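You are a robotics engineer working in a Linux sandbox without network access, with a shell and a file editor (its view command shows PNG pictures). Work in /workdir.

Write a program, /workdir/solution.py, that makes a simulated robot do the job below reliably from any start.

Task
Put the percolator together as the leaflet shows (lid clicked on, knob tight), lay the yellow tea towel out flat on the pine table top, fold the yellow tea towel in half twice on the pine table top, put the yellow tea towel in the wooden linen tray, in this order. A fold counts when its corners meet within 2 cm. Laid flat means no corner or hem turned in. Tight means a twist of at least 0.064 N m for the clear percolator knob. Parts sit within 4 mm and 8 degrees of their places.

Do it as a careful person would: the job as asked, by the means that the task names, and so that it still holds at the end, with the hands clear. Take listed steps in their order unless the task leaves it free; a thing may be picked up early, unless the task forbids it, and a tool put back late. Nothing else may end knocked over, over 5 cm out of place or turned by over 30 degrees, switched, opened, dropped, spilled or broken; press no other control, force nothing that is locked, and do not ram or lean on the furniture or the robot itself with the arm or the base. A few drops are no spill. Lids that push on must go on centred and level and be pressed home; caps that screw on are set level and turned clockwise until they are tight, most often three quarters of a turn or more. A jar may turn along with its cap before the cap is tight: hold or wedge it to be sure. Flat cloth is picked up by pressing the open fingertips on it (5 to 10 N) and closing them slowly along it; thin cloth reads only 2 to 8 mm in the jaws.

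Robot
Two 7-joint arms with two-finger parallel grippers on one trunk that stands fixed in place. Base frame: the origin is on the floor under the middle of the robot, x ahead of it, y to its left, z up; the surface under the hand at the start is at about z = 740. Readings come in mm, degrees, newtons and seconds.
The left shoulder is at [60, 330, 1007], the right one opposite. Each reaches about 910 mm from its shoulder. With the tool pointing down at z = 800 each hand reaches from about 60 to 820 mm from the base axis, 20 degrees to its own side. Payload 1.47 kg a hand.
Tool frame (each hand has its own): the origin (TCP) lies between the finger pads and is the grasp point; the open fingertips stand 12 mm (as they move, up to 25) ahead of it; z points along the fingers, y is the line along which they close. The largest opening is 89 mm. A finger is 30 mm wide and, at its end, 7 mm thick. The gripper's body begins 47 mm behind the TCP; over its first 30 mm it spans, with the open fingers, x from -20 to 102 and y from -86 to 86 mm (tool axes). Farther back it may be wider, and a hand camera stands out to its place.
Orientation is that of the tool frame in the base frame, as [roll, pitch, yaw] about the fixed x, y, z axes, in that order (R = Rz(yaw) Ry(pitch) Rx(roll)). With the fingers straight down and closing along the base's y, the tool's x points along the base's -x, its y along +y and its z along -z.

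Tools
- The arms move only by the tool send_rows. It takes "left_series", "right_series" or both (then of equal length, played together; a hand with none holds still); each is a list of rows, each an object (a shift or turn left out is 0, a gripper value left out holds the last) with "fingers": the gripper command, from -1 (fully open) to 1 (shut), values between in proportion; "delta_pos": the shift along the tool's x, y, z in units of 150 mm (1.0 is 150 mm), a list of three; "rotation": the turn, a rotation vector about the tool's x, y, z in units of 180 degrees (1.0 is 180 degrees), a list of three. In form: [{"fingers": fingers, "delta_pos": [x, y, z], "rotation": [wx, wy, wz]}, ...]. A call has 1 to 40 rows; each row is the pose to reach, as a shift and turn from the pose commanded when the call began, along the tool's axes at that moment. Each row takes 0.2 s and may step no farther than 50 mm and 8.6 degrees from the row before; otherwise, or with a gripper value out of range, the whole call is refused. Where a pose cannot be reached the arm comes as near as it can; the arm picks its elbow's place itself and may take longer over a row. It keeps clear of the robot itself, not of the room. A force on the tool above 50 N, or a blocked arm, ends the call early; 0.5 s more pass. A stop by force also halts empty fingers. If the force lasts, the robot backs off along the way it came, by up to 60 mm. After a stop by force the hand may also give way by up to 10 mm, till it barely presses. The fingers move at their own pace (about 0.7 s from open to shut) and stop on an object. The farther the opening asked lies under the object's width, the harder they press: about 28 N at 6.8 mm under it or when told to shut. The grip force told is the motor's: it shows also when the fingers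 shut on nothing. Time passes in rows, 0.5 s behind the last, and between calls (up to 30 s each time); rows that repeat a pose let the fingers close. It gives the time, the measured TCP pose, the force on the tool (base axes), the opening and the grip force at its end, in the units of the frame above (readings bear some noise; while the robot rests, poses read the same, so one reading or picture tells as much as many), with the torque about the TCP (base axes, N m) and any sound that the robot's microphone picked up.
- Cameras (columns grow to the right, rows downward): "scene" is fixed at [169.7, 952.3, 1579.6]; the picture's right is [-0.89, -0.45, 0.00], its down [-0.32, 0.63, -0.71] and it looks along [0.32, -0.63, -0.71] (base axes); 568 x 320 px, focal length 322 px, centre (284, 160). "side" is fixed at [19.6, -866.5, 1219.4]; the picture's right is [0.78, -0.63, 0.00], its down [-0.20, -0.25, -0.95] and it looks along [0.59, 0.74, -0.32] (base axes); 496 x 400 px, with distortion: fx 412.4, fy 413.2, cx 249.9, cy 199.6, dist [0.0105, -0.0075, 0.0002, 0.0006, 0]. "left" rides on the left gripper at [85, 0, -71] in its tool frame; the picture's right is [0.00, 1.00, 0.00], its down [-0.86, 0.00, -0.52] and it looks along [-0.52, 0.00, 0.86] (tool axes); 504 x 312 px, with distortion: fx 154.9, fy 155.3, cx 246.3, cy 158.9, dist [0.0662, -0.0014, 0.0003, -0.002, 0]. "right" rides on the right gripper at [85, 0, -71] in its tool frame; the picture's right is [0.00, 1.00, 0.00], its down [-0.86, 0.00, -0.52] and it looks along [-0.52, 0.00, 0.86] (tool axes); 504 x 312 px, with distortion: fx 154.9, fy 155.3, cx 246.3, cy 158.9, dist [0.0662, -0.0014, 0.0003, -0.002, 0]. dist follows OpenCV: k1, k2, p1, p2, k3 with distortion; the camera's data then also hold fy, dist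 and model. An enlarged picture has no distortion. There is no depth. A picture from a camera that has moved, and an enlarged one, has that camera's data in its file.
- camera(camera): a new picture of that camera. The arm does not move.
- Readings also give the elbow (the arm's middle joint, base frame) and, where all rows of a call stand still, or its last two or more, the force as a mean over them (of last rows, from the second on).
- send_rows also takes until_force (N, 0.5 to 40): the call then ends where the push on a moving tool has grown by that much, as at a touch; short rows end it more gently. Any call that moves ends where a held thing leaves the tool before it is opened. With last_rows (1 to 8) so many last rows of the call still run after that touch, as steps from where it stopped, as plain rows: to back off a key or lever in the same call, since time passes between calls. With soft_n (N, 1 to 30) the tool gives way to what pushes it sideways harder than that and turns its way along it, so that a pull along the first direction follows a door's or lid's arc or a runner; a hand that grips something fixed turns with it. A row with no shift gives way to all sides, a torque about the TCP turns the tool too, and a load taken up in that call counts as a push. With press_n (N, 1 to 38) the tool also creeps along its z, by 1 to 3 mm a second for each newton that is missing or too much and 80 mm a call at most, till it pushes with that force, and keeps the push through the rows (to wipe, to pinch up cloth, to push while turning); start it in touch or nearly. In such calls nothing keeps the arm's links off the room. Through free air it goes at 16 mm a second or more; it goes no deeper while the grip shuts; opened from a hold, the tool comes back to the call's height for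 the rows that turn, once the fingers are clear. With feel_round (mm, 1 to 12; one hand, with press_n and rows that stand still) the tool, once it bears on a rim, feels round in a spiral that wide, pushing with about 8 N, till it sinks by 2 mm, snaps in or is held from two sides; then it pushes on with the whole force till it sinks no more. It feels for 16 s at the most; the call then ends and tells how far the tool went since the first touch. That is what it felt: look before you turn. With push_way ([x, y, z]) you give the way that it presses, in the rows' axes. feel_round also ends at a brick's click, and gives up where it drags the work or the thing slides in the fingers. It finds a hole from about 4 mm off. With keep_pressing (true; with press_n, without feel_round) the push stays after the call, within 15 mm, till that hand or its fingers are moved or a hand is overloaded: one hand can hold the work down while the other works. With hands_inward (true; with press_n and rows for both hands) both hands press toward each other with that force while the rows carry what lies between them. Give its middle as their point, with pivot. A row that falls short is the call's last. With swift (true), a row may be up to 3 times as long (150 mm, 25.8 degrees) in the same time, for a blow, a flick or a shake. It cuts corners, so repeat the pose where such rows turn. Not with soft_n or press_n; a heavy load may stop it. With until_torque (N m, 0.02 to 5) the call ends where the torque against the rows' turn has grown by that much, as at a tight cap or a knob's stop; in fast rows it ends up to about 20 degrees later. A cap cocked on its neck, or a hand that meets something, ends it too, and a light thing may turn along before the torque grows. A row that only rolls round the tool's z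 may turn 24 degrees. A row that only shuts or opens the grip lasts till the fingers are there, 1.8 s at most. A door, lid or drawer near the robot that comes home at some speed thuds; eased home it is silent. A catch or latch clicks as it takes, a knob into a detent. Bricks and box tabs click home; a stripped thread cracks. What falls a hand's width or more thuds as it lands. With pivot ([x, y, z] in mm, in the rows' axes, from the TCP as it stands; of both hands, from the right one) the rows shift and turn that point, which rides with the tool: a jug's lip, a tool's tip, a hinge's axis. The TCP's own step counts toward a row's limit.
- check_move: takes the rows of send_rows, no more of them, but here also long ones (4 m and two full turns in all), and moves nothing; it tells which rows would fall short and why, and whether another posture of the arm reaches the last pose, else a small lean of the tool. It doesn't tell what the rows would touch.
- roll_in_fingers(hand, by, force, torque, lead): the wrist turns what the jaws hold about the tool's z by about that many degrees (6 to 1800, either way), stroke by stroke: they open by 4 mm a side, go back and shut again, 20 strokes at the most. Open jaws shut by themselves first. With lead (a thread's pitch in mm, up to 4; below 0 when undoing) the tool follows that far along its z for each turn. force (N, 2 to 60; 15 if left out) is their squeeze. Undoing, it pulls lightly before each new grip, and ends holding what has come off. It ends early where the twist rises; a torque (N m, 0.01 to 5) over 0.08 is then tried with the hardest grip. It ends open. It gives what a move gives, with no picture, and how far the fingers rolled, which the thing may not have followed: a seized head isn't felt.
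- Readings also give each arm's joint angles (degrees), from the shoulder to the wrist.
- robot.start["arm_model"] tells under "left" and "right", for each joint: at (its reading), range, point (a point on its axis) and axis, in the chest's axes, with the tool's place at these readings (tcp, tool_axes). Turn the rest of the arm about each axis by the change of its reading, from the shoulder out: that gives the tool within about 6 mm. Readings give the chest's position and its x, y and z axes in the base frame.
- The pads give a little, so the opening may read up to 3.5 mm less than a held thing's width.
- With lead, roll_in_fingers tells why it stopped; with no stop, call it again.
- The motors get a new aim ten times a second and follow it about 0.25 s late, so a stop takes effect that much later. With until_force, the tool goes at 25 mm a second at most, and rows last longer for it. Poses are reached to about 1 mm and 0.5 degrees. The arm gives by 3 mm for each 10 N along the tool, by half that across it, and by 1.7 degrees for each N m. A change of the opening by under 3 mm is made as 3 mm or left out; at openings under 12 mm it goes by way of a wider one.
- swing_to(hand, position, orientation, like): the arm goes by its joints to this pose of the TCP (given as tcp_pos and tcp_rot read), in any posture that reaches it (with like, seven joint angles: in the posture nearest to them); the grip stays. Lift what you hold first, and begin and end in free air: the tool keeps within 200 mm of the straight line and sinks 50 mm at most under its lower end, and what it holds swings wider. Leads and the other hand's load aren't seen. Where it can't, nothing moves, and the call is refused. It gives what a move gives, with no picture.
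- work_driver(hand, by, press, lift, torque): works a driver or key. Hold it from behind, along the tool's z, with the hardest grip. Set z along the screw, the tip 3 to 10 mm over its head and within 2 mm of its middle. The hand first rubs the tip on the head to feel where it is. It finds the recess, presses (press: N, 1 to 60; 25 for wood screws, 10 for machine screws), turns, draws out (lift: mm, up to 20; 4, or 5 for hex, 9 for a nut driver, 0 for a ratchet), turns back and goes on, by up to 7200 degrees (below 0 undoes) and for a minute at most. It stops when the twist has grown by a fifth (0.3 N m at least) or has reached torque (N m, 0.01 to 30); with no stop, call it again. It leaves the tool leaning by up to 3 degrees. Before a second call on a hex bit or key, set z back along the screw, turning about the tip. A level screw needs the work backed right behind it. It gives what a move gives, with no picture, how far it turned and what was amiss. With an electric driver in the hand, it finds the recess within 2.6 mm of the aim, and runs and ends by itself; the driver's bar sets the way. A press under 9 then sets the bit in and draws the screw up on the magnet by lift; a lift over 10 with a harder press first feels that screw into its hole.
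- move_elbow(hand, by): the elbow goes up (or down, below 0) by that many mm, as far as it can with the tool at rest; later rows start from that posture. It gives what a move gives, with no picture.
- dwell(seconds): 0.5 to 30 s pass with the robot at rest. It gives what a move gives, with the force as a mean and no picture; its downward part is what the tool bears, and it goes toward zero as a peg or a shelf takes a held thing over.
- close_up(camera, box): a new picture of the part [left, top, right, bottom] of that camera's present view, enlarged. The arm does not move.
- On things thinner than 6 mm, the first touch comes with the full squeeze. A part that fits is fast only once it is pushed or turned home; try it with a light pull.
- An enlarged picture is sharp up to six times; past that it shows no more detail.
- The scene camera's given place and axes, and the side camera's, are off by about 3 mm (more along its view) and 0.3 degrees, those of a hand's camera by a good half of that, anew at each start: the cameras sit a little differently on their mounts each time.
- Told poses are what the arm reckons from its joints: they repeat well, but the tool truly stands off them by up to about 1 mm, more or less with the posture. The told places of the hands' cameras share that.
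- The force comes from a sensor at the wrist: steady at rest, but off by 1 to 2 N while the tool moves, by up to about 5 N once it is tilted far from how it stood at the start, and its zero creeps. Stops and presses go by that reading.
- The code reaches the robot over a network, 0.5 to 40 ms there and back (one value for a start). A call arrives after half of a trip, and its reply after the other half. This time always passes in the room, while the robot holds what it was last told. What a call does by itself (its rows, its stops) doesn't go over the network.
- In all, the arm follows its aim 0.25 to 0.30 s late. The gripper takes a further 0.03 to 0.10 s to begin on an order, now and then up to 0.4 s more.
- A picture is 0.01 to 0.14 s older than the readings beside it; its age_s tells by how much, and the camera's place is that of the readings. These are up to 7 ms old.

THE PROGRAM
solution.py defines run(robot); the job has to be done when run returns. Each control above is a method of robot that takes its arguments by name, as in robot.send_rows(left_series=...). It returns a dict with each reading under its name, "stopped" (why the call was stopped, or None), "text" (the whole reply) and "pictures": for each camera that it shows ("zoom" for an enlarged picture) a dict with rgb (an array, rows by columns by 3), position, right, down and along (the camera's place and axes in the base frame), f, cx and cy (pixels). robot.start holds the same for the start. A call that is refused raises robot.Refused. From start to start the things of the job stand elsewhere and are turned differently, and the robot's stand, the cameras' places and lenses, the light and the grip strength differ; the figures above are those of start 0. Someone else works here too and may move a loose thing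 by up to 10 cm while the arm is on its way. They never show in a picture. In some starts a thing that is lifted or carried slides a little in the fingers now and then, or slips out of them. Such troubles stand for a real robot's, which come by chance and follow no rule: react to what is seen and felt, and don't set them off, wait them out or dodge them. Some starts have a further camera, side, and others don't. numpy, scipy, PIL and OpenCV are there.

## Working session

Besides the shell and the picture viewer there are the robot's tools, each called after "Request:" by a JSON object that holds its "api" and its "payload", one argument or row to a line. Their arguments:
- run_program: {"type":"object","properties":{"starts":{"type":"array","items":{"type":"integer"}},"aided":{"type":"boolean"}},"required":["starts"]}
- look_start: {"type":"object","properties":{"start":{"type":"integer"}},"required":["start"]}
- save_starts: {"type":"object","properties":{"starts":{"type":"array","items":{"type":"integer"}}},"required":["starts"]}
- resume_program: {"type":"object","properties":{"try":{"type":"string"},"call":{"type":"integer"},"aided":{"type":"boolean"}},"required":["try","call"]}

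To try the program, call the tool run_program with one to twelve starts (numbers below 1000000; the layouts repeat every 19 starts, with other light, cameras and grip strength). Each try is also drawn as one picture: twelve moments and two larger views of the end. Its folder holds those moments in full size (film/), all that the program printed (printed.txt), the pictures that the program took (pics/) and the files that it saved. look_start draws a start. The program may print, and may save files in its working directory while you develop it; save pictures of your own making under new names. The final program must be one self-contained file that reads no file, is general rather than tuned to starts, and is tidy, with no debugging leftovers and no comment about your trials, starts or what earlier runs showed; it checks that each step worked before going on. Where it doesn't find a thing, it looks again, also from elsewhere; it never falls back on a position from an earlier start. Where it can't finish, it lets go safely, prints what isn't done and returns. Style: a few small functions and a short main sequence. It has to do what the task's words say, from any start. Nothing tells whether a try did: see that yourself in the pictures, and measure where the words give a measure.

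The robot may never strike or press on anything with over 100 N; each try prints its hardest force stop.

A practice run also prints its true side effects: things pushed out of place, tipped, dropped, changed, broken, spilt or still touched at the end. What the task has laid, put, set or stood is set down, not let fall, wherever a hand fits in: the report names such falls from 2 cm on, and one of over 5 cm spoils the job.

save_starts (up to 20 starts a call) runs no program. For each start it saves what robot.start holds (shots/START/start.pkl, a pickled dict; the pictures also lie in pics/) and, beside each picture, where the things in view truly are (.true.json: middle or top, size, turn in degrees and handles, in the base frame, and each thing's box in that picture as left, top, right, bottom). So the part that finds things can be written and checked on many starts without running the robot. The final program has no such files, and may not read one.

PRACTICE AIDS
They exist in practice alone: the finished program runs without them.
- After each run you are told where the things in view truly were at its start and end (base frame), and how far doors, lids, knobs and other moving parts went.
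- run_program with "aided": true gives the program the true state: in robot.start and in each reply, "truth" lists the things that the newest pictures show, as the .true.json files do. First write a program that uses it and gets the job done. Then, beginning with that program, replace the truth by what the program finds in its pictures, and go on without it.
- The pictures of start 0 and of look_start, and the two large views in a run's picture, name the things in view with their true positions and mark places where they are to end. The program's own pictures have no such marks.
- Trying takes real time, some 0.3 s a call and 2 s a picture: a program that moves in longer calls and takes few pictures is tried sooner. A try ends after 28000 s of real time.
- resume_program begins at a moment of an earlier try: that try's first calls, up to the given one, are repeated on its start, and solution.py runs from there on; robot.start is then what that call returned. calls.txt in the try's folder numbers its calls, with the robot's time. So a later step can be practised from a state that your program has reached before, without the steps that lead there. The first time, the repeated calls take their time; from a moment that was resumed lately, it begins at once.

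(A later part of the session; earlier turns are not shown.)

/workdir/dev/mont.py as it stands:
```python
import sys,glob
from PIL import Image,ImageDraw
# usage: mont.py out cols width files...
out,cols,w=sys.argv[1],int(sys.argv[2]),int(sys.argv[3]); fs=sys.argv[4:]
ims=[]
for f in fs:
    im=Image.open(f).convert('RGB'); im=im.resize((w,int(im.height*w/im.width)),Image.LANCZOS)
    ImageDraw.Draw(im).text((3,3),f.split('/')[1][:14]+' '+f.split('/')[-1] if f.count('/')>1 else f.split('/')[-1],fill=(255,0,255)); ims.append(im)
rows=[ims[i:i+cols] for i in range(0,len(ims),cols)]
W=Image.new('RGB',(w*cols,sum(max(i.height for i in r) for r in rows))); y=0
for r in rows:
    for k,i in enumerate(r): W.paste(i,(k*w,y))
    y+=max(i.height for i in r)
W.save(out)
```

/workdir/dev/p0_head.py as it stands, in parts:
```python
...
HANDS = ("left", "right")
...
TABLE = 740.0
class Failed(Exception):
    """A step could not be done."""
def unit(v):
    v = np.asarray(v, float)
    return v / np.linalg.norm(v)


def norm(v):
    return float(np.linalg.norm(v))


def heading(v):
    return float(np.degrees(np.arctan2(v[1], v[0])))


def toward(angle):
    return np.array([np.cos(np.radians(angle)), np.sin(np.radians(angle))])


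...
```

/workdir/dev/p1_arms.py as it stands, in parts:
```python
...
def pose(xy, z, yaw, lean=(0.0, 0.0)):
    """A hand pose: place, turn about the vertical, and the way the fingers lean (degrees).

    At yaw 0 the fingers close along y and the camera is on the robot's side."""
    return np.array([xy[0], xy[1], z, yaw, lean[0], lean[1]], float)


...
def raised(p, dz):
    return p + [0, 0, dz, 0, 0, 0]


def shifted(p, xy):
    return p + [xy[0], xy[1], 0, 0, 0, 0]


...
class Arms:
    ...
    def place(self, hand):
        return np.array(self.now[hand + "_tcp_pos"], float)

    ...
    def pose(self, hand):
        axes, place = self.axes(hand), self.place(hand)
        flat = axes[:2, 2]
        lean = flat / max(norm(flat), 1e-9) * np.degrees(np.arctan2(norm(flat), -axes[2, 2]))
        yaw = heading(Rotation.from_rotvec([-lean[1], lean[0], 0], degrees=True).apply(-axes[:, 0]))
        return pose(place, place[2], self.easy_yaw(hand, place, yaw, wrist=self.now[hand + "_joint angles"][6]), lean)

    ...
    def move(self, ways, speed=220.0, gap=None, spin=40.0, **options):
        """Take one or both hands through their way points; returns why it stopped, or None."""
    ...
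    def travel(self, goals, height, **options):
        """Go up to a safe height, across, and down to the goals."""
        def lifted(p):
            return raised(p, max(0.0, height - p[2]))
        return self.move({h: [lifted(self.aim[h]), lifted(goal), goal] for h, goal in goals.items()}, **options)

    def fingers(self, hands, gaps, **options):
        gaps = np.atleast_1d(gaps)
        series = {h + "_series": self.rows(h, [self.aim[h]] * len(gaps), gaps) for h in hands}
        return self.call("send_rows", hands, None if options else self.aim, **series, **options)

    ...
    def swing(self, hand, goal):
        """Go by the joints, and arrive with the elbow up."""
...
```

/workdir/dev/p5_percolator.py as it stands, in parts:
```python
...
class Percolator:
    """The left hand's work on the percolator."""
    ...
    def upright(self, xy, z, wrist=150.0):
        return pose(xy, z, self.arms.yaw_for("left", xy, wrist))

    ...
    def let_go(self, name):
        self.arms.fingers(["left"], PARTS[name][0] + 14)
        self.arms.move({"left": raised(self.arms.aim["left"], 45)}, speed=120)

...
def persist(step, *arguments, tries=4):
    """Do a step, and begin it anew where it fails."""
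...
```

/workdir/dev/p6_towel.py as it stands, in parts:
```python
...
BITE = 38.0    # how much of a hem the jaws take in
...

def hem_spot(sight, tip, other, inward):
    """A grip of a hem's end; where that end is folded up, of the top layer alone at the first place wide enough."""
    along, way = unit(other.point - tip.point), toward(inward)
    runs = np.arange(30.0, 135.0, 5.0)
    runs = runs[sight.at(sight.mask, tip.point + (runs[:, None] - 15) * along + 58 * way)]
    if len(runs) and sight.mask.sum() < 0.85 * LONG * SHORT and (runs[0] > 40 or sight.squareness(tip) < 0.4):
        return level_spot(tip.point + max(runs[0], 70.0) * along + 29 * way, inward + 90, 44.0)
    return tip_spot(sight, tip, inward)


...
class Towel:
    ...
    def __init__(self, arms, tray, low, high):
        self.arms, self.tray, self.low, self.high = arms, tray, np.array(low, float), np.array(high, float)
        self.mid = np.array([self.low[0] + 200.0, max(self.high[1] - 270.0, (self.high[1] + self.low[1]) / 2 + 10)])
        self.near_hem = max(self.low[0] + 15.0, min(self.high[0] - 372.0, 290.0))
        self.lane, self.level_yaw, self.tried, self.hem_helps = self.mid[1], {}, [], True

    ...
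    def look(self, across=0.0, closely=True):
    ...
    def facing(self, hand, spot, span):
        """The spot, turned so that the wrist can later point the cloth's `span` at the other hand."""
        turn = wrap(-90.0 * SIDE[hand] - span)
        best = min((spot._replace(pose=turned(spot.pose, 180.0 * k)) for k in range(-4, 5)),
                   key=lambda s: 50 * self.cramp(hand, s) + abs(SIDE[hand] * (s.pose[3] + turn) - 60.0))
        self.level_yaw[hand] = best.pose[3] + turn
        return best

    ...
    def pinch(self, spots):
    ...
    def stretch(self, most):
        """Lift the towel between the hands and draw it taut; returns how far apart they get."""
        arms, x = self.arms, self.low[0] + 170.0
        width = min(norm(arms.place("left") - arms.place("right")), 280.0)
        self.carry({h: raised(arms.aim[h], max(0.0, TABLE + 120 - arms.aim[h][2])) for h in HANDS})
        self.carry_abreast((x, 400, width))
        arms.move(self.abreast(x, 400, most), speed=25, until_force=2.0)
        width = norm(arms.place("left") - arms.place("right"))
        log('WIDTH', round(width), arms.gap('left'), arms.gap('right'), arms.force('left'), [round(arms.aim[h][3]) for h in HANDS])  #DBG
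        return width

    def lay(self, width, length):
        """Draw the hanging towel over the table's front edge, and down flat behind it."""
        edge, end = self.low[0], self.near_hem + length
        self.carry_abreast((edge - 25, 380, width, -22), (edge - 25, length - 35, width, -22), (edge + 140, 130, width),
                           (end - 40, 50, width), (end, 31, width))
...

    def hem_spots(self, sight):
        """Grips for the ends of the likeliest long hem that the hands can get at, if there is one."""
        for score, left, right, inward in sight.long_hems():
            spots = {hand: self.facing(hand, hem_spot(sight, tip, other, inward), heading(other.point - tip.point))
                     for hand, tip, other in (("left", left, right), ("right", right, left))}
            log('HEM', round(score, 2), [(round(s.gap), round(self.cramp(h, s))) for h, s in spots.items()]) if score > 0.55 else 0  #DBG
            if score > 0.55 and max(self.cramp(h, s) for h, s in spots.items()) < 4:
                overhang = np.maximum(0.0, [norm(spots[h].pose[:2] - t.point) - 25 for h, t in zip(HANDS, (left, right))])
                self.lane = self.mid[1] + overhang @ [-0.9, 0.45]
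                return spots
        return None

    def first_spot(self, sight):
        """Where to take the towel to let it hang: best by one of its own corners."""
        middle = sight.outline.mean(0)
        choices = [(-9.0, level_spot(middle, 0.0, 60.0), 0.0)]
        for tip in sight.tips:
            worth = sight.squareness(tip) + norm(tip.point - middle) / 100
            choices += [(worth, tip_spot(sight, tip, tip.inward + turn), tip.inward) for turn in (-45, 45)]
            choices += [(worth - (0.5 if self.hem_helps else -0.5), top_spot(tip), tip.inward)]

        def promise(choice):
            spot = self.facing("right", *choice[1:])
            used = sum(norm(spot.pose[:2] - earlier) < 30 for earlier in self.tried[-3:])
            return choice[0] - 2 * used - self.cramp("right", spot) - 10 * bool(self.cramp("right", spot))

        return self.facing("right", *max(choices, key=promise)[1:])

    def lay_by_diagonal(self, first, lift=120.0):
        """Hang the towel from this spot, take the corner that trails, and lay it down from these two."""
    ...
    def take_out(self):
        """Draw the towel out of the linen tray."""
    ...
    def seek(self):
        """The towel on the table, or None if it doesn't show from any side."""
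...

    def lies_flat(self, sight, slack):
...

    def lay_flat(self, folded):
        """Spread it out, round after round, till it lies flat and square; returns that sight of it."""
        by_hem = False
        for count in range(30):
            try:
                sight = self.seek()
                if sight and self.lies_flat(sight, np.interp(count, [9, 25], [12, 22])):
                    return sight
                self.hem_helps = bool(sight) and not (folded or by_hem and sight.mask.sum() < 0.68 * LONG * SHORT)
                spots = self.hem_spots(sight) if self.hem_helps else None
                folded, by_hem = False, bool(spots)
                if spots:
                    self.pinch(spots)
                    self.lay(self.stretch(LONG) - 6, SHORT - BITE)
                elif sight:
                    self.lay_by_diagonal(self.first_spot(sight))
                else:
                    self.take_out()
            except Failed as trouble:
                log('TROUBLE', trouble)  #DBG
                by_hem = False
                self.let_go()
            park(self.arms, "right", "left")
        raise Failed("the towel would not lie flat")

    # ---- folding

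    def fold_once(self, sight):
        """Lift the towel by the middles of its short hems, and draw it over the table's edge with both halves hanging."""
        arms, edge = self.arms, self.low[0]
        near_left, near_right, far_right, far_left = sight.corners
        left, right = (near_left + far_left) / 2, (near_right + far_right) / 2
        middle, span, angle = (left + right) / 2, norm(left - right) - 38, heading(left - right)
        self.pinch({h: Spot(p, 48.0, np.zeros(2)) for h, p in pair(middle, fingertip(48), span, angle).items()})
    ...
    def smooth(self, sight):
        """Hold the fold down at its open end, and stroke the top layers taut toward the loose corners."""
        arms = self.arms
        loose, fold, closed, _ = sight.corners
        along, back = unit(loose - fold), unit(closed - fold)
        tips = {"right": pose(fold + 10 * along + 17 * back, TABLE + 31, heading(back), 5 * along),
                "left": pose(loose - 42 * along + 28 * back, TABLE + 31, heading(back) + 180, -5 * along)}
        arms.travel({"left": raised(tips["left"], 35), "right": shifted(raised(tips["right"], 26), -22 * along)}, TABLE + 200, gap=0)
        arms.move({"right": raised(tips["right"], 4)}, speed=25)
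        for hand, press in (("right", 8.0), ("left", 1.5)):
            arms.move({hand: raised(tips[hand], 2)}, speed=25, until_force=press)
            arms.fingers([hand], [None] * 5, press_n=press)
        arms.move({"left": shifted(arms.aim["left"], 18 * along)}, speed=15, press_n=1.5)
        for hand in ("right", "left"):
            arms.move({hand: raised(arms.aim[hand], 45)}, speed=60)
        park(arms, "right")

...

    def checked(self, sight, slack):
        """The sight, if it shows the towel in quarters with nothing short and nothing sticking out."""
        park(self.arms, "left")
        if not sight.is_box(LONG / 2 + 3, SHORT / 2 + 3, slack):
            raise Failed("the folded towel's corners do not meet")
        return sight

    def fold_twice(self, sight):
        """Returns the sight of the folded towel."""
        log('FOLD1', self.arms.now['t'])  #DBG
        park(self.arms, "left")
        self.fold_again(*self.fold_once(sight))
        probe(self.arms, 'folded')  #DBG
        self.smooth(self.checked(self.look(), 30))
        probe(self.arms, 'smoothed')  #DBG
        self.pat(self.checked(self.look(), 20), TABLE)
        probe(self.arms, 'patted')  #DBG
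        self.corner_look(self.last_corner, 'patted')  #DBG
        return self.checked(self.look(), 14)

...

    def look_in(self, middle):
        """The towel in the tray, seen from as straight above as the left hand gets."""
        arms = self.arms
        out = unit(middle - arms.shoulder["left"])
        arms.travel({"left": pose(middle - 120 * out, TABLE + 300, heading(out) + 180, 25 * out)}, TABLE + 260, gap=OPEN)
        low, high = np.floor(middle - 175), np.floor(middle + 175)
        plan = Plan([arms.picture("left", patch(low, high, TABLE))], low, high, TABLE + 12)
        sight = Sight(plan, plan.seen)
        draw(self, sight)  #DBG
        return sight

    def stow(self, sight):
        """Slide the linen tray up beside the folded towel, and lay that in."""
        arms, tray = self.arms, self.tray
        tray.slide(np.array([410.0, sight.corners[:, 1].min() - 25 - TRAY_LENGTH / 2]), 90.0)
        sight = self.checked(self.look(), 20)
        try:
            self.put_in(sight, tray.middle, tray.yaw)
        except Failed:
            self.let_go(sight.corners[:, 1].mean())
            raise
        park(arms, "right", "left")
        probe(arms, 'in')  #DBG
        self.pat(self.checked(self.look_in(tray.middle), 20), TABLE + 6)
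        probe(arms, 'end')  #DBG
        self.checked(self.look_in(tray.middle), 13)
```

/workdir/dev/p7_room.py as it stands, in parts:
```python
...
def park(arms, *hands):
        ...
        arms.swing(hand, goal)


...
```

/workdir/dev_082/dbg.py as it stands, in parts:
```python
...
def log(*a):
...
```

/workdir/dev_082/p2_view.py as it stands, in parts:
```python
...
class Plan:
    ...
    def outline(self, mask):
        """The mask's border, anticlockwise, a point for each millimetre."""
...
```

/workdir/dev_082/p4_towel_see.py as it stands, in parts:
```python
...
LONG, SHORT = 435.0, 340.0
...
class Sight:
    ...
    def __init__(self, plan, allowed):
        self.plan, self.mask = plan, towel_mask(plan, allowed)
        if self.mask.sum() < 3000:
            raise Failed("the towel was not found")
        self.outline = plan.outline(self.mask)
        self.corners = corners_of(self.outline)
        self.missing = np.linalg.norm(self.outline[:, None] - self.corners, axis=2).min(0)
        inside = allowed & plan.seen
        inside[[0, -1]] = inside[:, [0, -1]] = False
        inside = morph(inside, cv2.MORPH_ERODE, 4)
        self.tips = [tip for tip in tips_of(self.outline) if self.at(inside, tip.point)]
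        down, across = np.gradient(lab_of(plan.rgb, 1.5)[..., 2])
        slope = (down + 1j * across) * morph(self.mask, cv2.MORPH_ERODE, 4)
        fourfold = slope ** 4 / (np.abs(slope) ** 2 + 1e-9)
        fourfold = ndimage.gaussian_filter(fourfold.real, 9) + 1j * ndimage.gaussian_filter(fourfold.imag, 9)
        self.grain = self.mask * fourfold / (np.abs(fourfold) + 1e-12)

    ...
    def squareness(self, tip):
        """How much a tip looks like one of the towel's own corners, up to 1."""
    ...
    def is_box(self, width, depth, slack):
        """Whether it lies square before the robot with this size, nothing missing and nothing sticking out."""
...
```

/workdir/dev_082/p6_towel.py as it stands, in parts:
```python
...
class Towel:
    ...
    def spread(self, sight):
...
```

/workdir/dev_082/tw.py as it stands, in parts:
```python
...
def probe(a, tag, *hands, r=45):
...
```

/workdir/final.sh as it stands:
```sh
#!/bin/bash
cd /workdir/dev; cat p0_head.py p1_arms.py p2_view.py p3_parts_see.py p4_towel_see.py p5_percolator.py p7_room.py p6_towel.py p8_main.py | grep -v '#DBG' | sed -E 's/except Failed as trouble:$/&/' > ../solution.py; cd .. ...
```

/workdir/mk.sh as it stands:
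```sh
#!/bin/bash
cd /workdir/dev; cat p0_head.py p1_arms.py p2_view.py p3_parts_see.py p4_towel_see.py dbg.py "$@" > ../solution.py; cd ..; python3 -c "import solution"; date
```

```bash
cd /workdir; ./ev.py 083 200 | sed -E 's/\|[0-9]+ (half|folded|smoothed|patted) 0\.[0-9]+//g'
```

```text
== 19 SHORT ['l' [646 462 926] [647 462 941 342 0 0]] [] SHORT ['l' [651 462 939] [653 464 956 316 0 0]] [] ZONE [264. -344. 674. 276.] 286 |1  0.211 r2.4 |2  0.431 TRAIL 385 0 l2.9 W478/2.9/2.4 |3  0.551 [1.02 0.54] l3.1 r2.4 W314/3.1/2.4 |6  0.553 [0.71 -1.03] r2.4 |7  0.614 TRAIL 392 0 l2.4 W486/2.4/2.4 |8  0.586 [1.11 0.84 0.44] l2.4 r4.8 W356/2.4/1.9 |11  0.888 [1.18 0.85] l2.4 r2.4 W414/2.4/2.4 |14  1.014 [1.18 1.14] <0 [2 -0 4 1. ] 1 5 6> FOLD1 569 l2.4 r2.4 half{0,1 2,6} |15  0.508 [1.18] HALF 176 LEAN 35 35 28 folded<10>{0,1,2 5,-3,3 -4,-1,6} |16  0.255 <3 [0 -2 -1 -5. ] 1 2 2> smoothed<10>{1,1,2 6,-3,3 -3,0,6} |17  0.255 <3 [1 -3 -2. -4] 3 3 2> patted<12>{1,1,2 6,-3,3 -5,-1,6}  |19  0.254 <3 [-0 -3 -2. -4] 2 2 2> |20  0.254 <3 [-1 -3 -0 -4] 3 2 2> LIFT 7.9 7.2 in<20>{11,11,1 16,7,3 15,6,11} |21  0.261 <3 [9 -8 -4 6] 4 7 11> end<17>{11,11,2 15,8,3 12,6,7} |22  0.26 <3 [8 -7 -4 3] 3 7 10> home<17>{11,-10,2 7,-15,3 6,-11,7} DONE 887
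== 20 SHORT ['l' [596 435 941] [600 437 956 305 0 0]] [] ZONE [216. -344. 608. 264.] 314 |1  0.229 r5.2 |2  0.397 TRAIL 409 0 l2.0 W500/2.0/2.3 |3  0.578 [1.02 0.59] l11.3 r4.3 W332/3.2/2.3 |6  0.811 [1.09 0.83] l6.1 r3.5 W385/6.1/1.7 |9  0.921 [1.09 0.98] <0 [-33 -1 -36 -2] 0 5 3> l12.8 r3.2 W382/12.8/3.2 |12  0.917 [1.07 1.07] <0 [-34 -0 -38 -5] 2 10 5> l3.2 r5.2 W382/3.2/1.7 |15  0.922 [1.01] <0 [-36 -2 -32 -2] 3 11 5> l2.9 r4.9 W391/2.9/1.7 |18  0.909 [1.11] <0 [-37 -6 -33 -8] 0 7 4> l4.1 r4.3 W382/3.5/2.0 |21  0.919 [1.08 1.01] <0 [-35. -8 -34 -0] 1 8 3> l4.9 r2.0 W385/4.9/1.7 |24  0.922 [1.11] <0 [-30 -4 -32 -3. ] 7 6 6> l10.7 r4.9 W374/4.1/2.3 |27  0.925 [1.05] <0 [-33 0 -32 -5] 4 9 6> l3.5 r5.2 W370/3.5/2.3 |30  0.988 [1.16 0.97] <0 [7 -3 -3 -6] 3 21 26> l2.3 r3.2 W414/2.3/3.2 |33  0.991 [1.18 1.03] <0 [5 -4 -6 -1] 3 7 8> FOLD1 831 l2.3 r2.3 half{-1,7 0,6} |34  0.527 [0.47 -0.39] HALF 177 LEAN 35 35 32 folded<12>{0,6,0 2,-4,4 -6,-1,7} |35  0.263 <3 [2 0 0 -3] 2 5 2> smoothed<12>{-1,7,1 2,-4,4 -5,2,7} |36  0.263 <3 [3 -2 0. -1] 3 8 3> patted<11>{0,7,1 2,-3,4 -6,1,7}  |38  0.264 <3 [3 -1 1 -0] 3 7 2> |39  0.261 <3 [1 -1 0 -2] 3 8 4> LIFT 7.2 11.9 in<12>{2,10,0 4,1,2 -1,2,8} |40  0.252 <3 [5 -2 -6 -8] 4 5 8> end<13>{2,11,0 4,2,3 -2,2,8} |41  0.246 <3 [5 2 -5 -22] 4 14 8> TROUBLE the folded towel's corners do not meet r2.0 |42  0.352 TRAIL 236 0 TROUBLE trails too short |43  0.313 r3.2 |44  0.34 [-0.91] TRAIL 319 0 l3.5 W469/3.5/2.9 |45  0.533 [0.84 0.14] l4.1 r2.0 W352/4.1/2.0 |48  0.65 [0.83 0.79 0.58] r0.0 ! not in the hand |49  0.647 [0.86 0.8 0.61] l6.7 r7.2 W296/2.0/2.9 |52  0.98 <0 [3 -11 -3. -0] 11 9 11> FOLD1 1434 l4.3 r2.3 half{-3,-3 4,-4} |53  0.529 HALF 175 LEAN 35 35 32 folded<34>{-3,-1,6 -8,-16,7 -14,-29,12} |54  0.268 <3 [7 1. -0 5. ] 2 8 9> smoothed<22>{-9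,-6,2 -4,0,2 -13,-13,12} |55  0.266 <3 [2 1 -1 3] 2 4 5> patted<23>{-9,-7,2 -4,-1,2 -15,-13,11}  |57  0.267 <3 [1 2 0 4. ] 2 4 7> |58  0.264 <3 [-1 1 0. 4] 2 5 8> LIFT 4.9 7.2 in<17>{-2,1,2 -2,-4,3 -4,-11,12} |59  0.253 <3 [-0 -6 -2 -2] 8 3 5> end<17>{-3,1,2 -3,-4,3 -4,-11,13} |60  0.253 <3 [-0 -6 -1 -2] 8 3 5> home<17>{1,2,2 -3,2,3 -11,2,13} DONE 1750
== 22 SHORT ['l' [648 371 925] [649 370 940 333 0 0]] [] SHORT ['l' [660 366 938] [663 367 955 286 0 0]] [] ZONE [264. -422. 672. 168.] 284 |1  0.207 r2.0 |2  0.411 TRAIL 424 0 l2.8 W501/2.8/1.6 |3  0.568 [1.03 0.37] l5.6 r2.4 W347/2.4/2.0 |6  0.89 [1.17 0.83] l8.8 r5.2 W409/2.8/2.4 |9  1.006 [1.16 0.88 0.58] <0 [7 1 -3 -6] 2 17 9> l2.4 r2.4 W410/2.4/2.4 |12  1.02 [1.16 1.16] <0 [6. -3 6 4] 1 4 6> FOLD1 496 l2.4 r2.4 half{-1,2 -2,4} |13  0.515 [1.15 1.07 1.02] HALF 176 LEAN 35 35 28 folded<7>{0,3,2 5,-1,5 1,2,7} |14  0.253 <3 [-0 -2 -3 -7] 2 3 1> smoothed<9>{1,3,1 6,-1,6 1,3,8} |15  0.253 <3 [0 -4 -3 -5] 3 3 1> patted<7>{0,3,1 6,0,4 1,3,6}  |17  0.253 <3 [-0 -4 -2 -4] 3 3 1> |18  0.255 <3 [0 -4 0 -4] 3 4 3> LIFT 6.0 6.8 in<11>{1,6,1 9,4,5 4,4,6} |19  0.26 <3 [2 -4 0 2] 3 4 3> end<10>{1,6,1 8,4,5 3,4,6} |20  0.259 <3 [3 -5. -0 1] 3 5 4> home<10>{5,-2,1 2,-9,5 3,-4,6} DONE 813
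== 23 SHORT ['l' [600 323 940] [604 323 956 295 0 0]] [] ZONE [264. -416. 670 174. ] 279 |1  0.198 r4.8 |2  0.227 TRAIL 220 0 TROUBLE trails too short |3  0.279 r1.7 |4  0.325 TRAIL 419 0 l2.4 W500/2.4/1.7 |5  0.577 [0.96 0.7 0.49] l4.1 r6.0 W306/2.4/2.9 |8  0.672 [0.49 -0.98] r1.7 STOP t 491 l [330 450. 1080 70. 0 -0. ] F [-0 0 -0] gap 88 0 21 right hand: the held thing left the tool; the commanded pose is now th STOP t 491 r [454 87. 1274 -38 34 36. ] F [0 -0 0] gap 0 22 21 right hand: the held thing left the tool; the commanded pose is now th TROUBLE could not be carried on |9  0.223 r10.3 |10  0.216 TRAIL 180 1 TROUBLE trails too short |11  0.205 r4.1 |12  0.387 TRAIL 342 -0 l4.8 W500/1.9/2.4 |13  0.558 [1.04 0.68] l2.4 r5.5 W309/2.4/1.9 |16  0.777 [1.0 0.25 -0.25] l3.6 r2.9 W335/3.1/2.9 |19  0.837 [0.91 0.81] l3.1 r1.9 W290/2.4/1.9 |22  0.743 [1.0 0.45 0.34] l2.4 r4.8 W333/2.4/2.4 |25  0.903 [1.15 0.67] l2.4 r2.4 W412/2.4/2.4 |28  1.004 [1.17 1.12] <0 [0 -3. 3 -0] 1 6 7> FOLD1 868 l2.4 r2.4 half{13,-8 0,-3} |29  0.496 [1.16 1.01 0.99] HALF 173 LEAN 35 35 28 folded<14>{3,-3,2 -4,-11,3 3,1,3} |30  0.251 <3 [-1 -3 -3 -5] 3 3 3> smoothed<6>{3,-3,2 2,1,3 -2,-3,4} |31  0.252 <3 [-1 -3 -2 -5. ] 4 4 3> patted<7>{3,-3,2 3,1,3 -2,-4,4}  |33  0.252 <3 [-2 -2 -1 -5] 4 3 3> |34  0.252 <3 [-3 -2 1 -5] 4 5 7> LIFT 7.7 6.7 in<7>{3,2,1 3,4,2 1,-3,3} |35  0.251 <3 [3 -6 -1 -8] 1 2 3> end<9>{4,2,1 4,4,2 0,-4,3} |36  0.251 <3 [3 -5 -0 -9] 1 2 4> home<7>{2,-4,1 4,-3,2 -3,-1,3} DONE 1179
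== 25 SHORT ['l' [595 319 941] [597 320 956 299 0 0]] [] ZONE [212. -460. 628 130. ] 311 |1  0.205 r4.3 |2  0.38 TRAIL 359 0 l4.3 W450/2.3/3.5 |3  0.57 [1.04 0.51] l4.1 r2.3 W337/2.0/2.3 |6  0.845 [1.1 0.89] l4.1 r2.3 W398/2.3/2.3 |9  1.004 [1.17 1.14] <0 [4 0 0 -5] 2 6 7> FOLD1 481 l5.5 r2.3 half{0,-9 -3,-3} |10  0.516 [1.14 0.87] HALF 176 LEAN 35 35 35 folded<19>{0,-2,2 -6,-16,8 1,0,10} |11  0.254 <3 [-1 -2 -3 -3] 2 3 5> smoothed<11>{-1,-2,2 1,0,7 -4,-6,8} |12  0.255 <3 [-0. -2 -1 -3] 3 5 5> patted<11>{0,-2,2 2,1,8 -5,-6,8}  |14  0.255 <3 [-1. -3 -2 -2] 3 3 3> |15  0.254 <3 [-3 -0 -2 -3] 4 10 15> LIFT 8.4 6.4 in<12>{-1,-2,1 0,-1,9 -1,-8,9} |16  0.251 <3 [-2 -3 -2. -4] 1 4 6> end<12>{-2,-1,1 0,-1,8 -1,-8,9} |17  0.25 <3 [-2 -2 -2. -7] 1 4 5> home<12>{-1,1,1 0,0,8 -8,0,9} DONE 812
== 26 SHORT ['l' [601 269 940] [605 268 955 272 0 -1]] [] ZONE [216. -444. 644. 126] 312 |1  0.2 r6.0 |2  0.379 TRAIL 399 0 l2.9 W474/2.9/2.3 |3  0.525 [0.9 0.88 0.59] l7.3 r2.3 W332/3.1/2.3 |6  0.624 [0.23 -0.46 -0.9] r2.1 |7  0.394 [0.82 0.78 0.63] TRAIL 349 0 l10.4 W429/7.5/2.1 |8  0.527 [1.08 0.92 0.2] l3.6 r2.3 W351/2.3/2.3 |11  0.905 [1.18 0.83] <0 [-0 -33. -0 -36] 3 7 4> l2.3 r2.3 W415/2.3/2.3 |14  1.015 [1.17 1.15] <0 [1. 1 5. 0] 0 5 3> FOLD1 604 l2.3 r2.3 half{-1,1 2,6} |15  0.504 [1.15 1.05 0.97] HALF 175 LEAN 35 35 35 folded<13>{-1,1,2 -2,-6,2 -7,-3,10} |16  0.255 <3 [-3 -7 -3 2] 1 5 1> smoothed<12>{-1,1,2 -1,-5,3 -6,0,10} |17  0.254 <3 [-0 -10 -4 4] 2 4 4> patted<10>{0,1,2 -1,-5,3 -5,0,9}  |19  0.256 <3 [-1 -10 -4 7] 2 5 4> |20  0.257 <3 [0 -10. -2 5] 2 4 5> LIFT 15.1 6.8 in<18>{0,5,2 0,-1,3 2,1,18} |21  0.246 <3 [-0. -5 -0 -12] 3 3 5> end<13>{-1,5,2 -3,-1,2 -4,0,12} |22  0.248 <3 [2 -6 -1 -10] 2 3 4> home<13>{5,0,2 -1,3,2 1,4,12} DONE 922
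```

```bash
cd /workdir; d=runs/083_start20; python3 dev/mont.py m0.png 4 380 $d/p06_.png $d/p09_.png $d/p15_.png $d/p27_.png $d/p30_.png $d/p40_.png $d/p41_.png $d/p56_patted.png; grep -A1 "true" $d/log.txt | grep true | sed -n '4,11p' | cut -c9-
```

```text
   true [[571, -246, 757], [526, 155, 766], [297, 145, 741], [255, -214, 751]] open 0.8 top 767.0
   true [[238, -208, 741], [241, 156, 744], [565, 154, 756], [575, -201, 741]] open 0.93 top 757.0
   true [[568, -201, 755], [569, 157, 742], [232, 156, 741], [237, -209, 741]] open 0.92 top 755.0
   true [[554, -202, 743], [572, 164, 743], [238, 181, 741], [218, -182, 742]] open 0.92 top 751.0
   true [[552, -208, 743], [550, 157, 747], [217, 154, 741], [216, -210, 744]] open 0.92 top 750.0
   true [[567, -199, 747], [568, 162, 748], [236, 164, 741], [235, -201, 745]] open 0.91 top 751.0
   true [[224, -167, 741], [270, 200, 743], [593, 158, 749], [555, -204, 741]] open 0.92 top 755.0
   true [[566, -204, 751], [586, 165, 752], [259, 175, 742], [233, -187, 743]] open 0.92 top 755.0
```

View /workdir/m0.png

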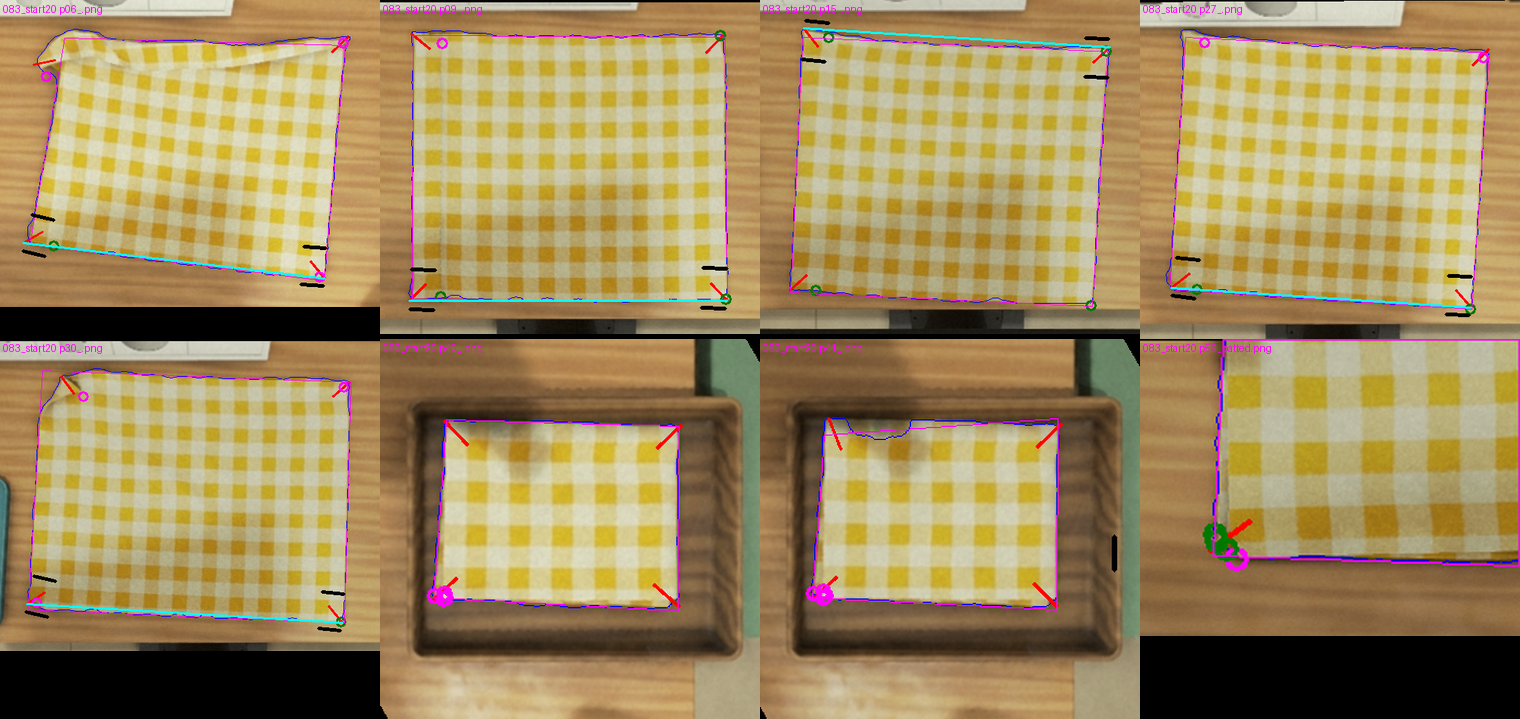

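```bash
cd /workdir/dev; python3 - <<'E'
f = 'p6_towel.py'
s = open(f).read()
def sub(a, b):
    global s
    assert s.count(a) == 1, (s.count(a), a); s = s.replace(a, b)
sub('''def hem_spot(sight, tip, other, inward):''', '''def hem_spot(sight, tip, other, inward, pinned):''')
sub('''    if len(runs) and sight.mask.sum() < 0.85 * LONG * SHORT and (runs[0] > 40 or sight.squareness(tip) < 0.4):
''', '''    if len(runs) and (pinned and norm(other.point - tip.point) < LONG - 20
                      or sight.share < 0.85 and (runs[0] > 40 or sight.squareness(tip) < 0.4)):
''')
sub('''    def hem_spots(self, sight):
        """Grips for the ends of the likeliest long hem that the hands can get at, if there is one."""''',
'''    def hem_spots(self, sight, pinning):
        """Grips for the ends of the likeliest long hem that the hands can get at, if there is one."""''')
sub('''            spots = {hand: self.facing(hand, hem_spot(sight, tip, other, inward), heading(other.point - tip.point))
''', '''            spots = {hand: self.facing(hand, hem_spot(sight, tip, other, inward, hand == pinning),
                                       heading(other.point - tip.point))
''')
sub('''        width = norm(arms.place("left") - arms.place("right"))
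        log(''', '''        width, self.thicker = norm(arms.place("left") - arms.place("right")), max(HANDS, key=arms.gap)
        log(''')
sub('''        self.lane, self.level_yaw, self.tried, self.hem_helps = self.mid[1], {}, [], True''',
    '''        self.lane, self.level_yaw, self.tried, self.thicker = self.mid[1], {}, [], None''')
sub('def first_spot(self, sight):', 'def first_spot(self, sight, layered):')
sub('(0.5 if self.hem_helps else -0.5)', '(-0.5 if layered else 0.5)')
i, j = s.index('    def lay_flat(self, folded):'), s.index('    # ---- folding')
s = s[:i] + '''    def spread(self, sight, before, folded):
        """One round of spreading; returns whether it went by a long hem.

        `before` is the share that lay open before the last round, if that went by a long hem."""
        layered = folded or before and sight.share < 0.68
        spots = None if layered else self.hem_spots(sight, self.thicker if sight.share < before + 0.02 else None)
        if spots:
            self.pinch(spots)
            self.lay(self.stretch(LONG) - 6, SHORT - BITE)
        else:
            self.lay_by_diagonal(self.first_spot(sight, layered))
        return bool(spots)

    def lay_flat(self, folded):
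        """Spread it out, round after round, till it lies flat and square; returns that sight of it."""
        before = 0.0
        for count in range(30):
            try:
                sight = self.seek()
                if not sight:
                    self.take_out()
                elif self.lies_flat(sight, np.interp(count, [9, 25], [12, 22])):
                    return sight
                else:
                    before = sight.share * self.spread(sight, before, folded and not count)
            except Failed as trouble:
                log('TROUBLE', trouble)  #DBG
                before = 0.0
                self.let_go()
            park(self.arms, "right", "left")
        raise Failed("the towel would not lie flat")

''' + s[j:]
sub('''        for hand, press in (("right", 8.0), ("left", 1.5)):
            arms.move({hand: raised(tips[hand], 2)}, speed=25, until_force=press)
            arms.fingers([hand], [None] * 5, press_n=press)
        arms.move({"left": shifted(arms.aim["left"], 18 * along)}, speed=15, press_n=1.5)
        for hand in ("right", "left"):
            arms.move({hand: raised(arms.aim[hand], 45)}, speed=60)
''', '''        for hand, press in (("right", 8.0), ("left", 1.5), ("left", 1.5)):
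            arms.move({hand: raised(tips[hand], 2)}, speed=25, until_force=press)
            arms.fingers([hand], [None] * 5, press_n=press)
            if hand == "left":
                arms.move({hand: shifted(arms.aim[hand], 18 * along)}, speed=15, press_n=press)
                arms.move({hand: [raised(arms.aim[hand], 30), raised(tips[hand], 35)]}, speed=60)
                probe(arms, 'stroke')  #DBG
        arms.move({"right": raised(arms.aim["right"], 45)}, speed=60)
''')
i, j = s.index('    def checked(self, sight, slack):'), s.index('    def fold_twice')
s = s[:i] + '''    def in_quarters(self, look, slack):
        """A sight that shows the towel in quarters, with nothing short and nothing sticking out."""
        for across in (0.0, 70.0, -50.0):
            with contextlib.suppress(Failed):
                sight = look(across)
                if sight.is_box(LONG / 2 + 3, SHORT / 2 + 3, slack):
                    park(self.arms, "left")
                    return sight
        raise Failed("the folded towel's corners do not meet")

''' + s[j:]
s = s.replace('self.checked(self.look(), ', 'self.in_quarters(self.look, ').replace('self.checked(self.look_in(tray.middle), ', 'self.in_quarters(self.look_in, ')
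sub('''    def look_in(self, middle):
        """The towel in the tray, seen from as straight above as the left hand gets."""
        arms = self.arms
        out = unit(middle - arms.shoulder["left"])
        arms.travel({"left": pose(middle - 120 * out, TABLE + 300,''', '''    def look_in(self, across):
        """The towel in the tray, seen from as straight above as the left hand gets."""
        arms, middle = self.arms, self.tray.middle
        out = unit(middle - arms.shoulder["left"])
        arms.travel({"left": pose(middle - 120 * out + across * toward(heading(out) + 90), TABLE + 300,''')
open(f, 'w').write(s)
f = 'p4_towel_see.py'; s = open(f).read()
sub('''        self.outline = plan.outline(self.mask)
''', '''        self.share = self.mask.sum() / (LONG * SHORT)
        self.outline = plan.outline(self.mask)
''')
open(f, 'w').write(s)
open('v.py', 'w').write('''
def assemble_percolator(a):
    pc = Percolator(a); a.swing('left', pc.upright((400, 330), TABLE + 440)); persist(pc.calibrate); return pc.places['pot']
''')
E
cd ..; ./mk.sh p5_percolator.py p7_room.py p6_towel.py tw.py p8_main.py v.py
cat > ev2.sh <<'E'
#!/bin/bash
# compact event lines
./ev.py "$@" | sed -E 's/\|[0-9]+ (half|folded|smoothed|patted) 0\.[0-9]+//g; s/SHORT \[[^]]*\] \[[^]]*\]\] \[\]//g; s/ZONE[^|]*//; s/\|[0-9]+  (0\.[0-9][0-9])[0-9]?/|\1/g; s/\|[0-9]+  (1\.[0-9]?[0-9]?)[0-9]?/|\1/g; s/\[(-?[01]\.[0-9]+)( -?[01]\.[0-9]+)*\] //g; s/LEAN [0-9 ]+//g; s/TRAIL ([0-9]+) -?[0-9]+/T\1/g; s/(W[0-9]+)[0-9./]+/\1/g; s/STOP t [0-9]+ [lr] \[[^]]*\] F \[[^]]*\] gap [0-9 ]+/STOP /g; s/the commanded pose[a-z ]*//g; s/\|0\.2[4-7] <3 /</g; s/\. / /g; s/\.\]/]/g; s/ +/ /g'
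E
chmod +x ev2.sh
```

```text
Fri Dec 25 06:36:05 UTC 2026
```

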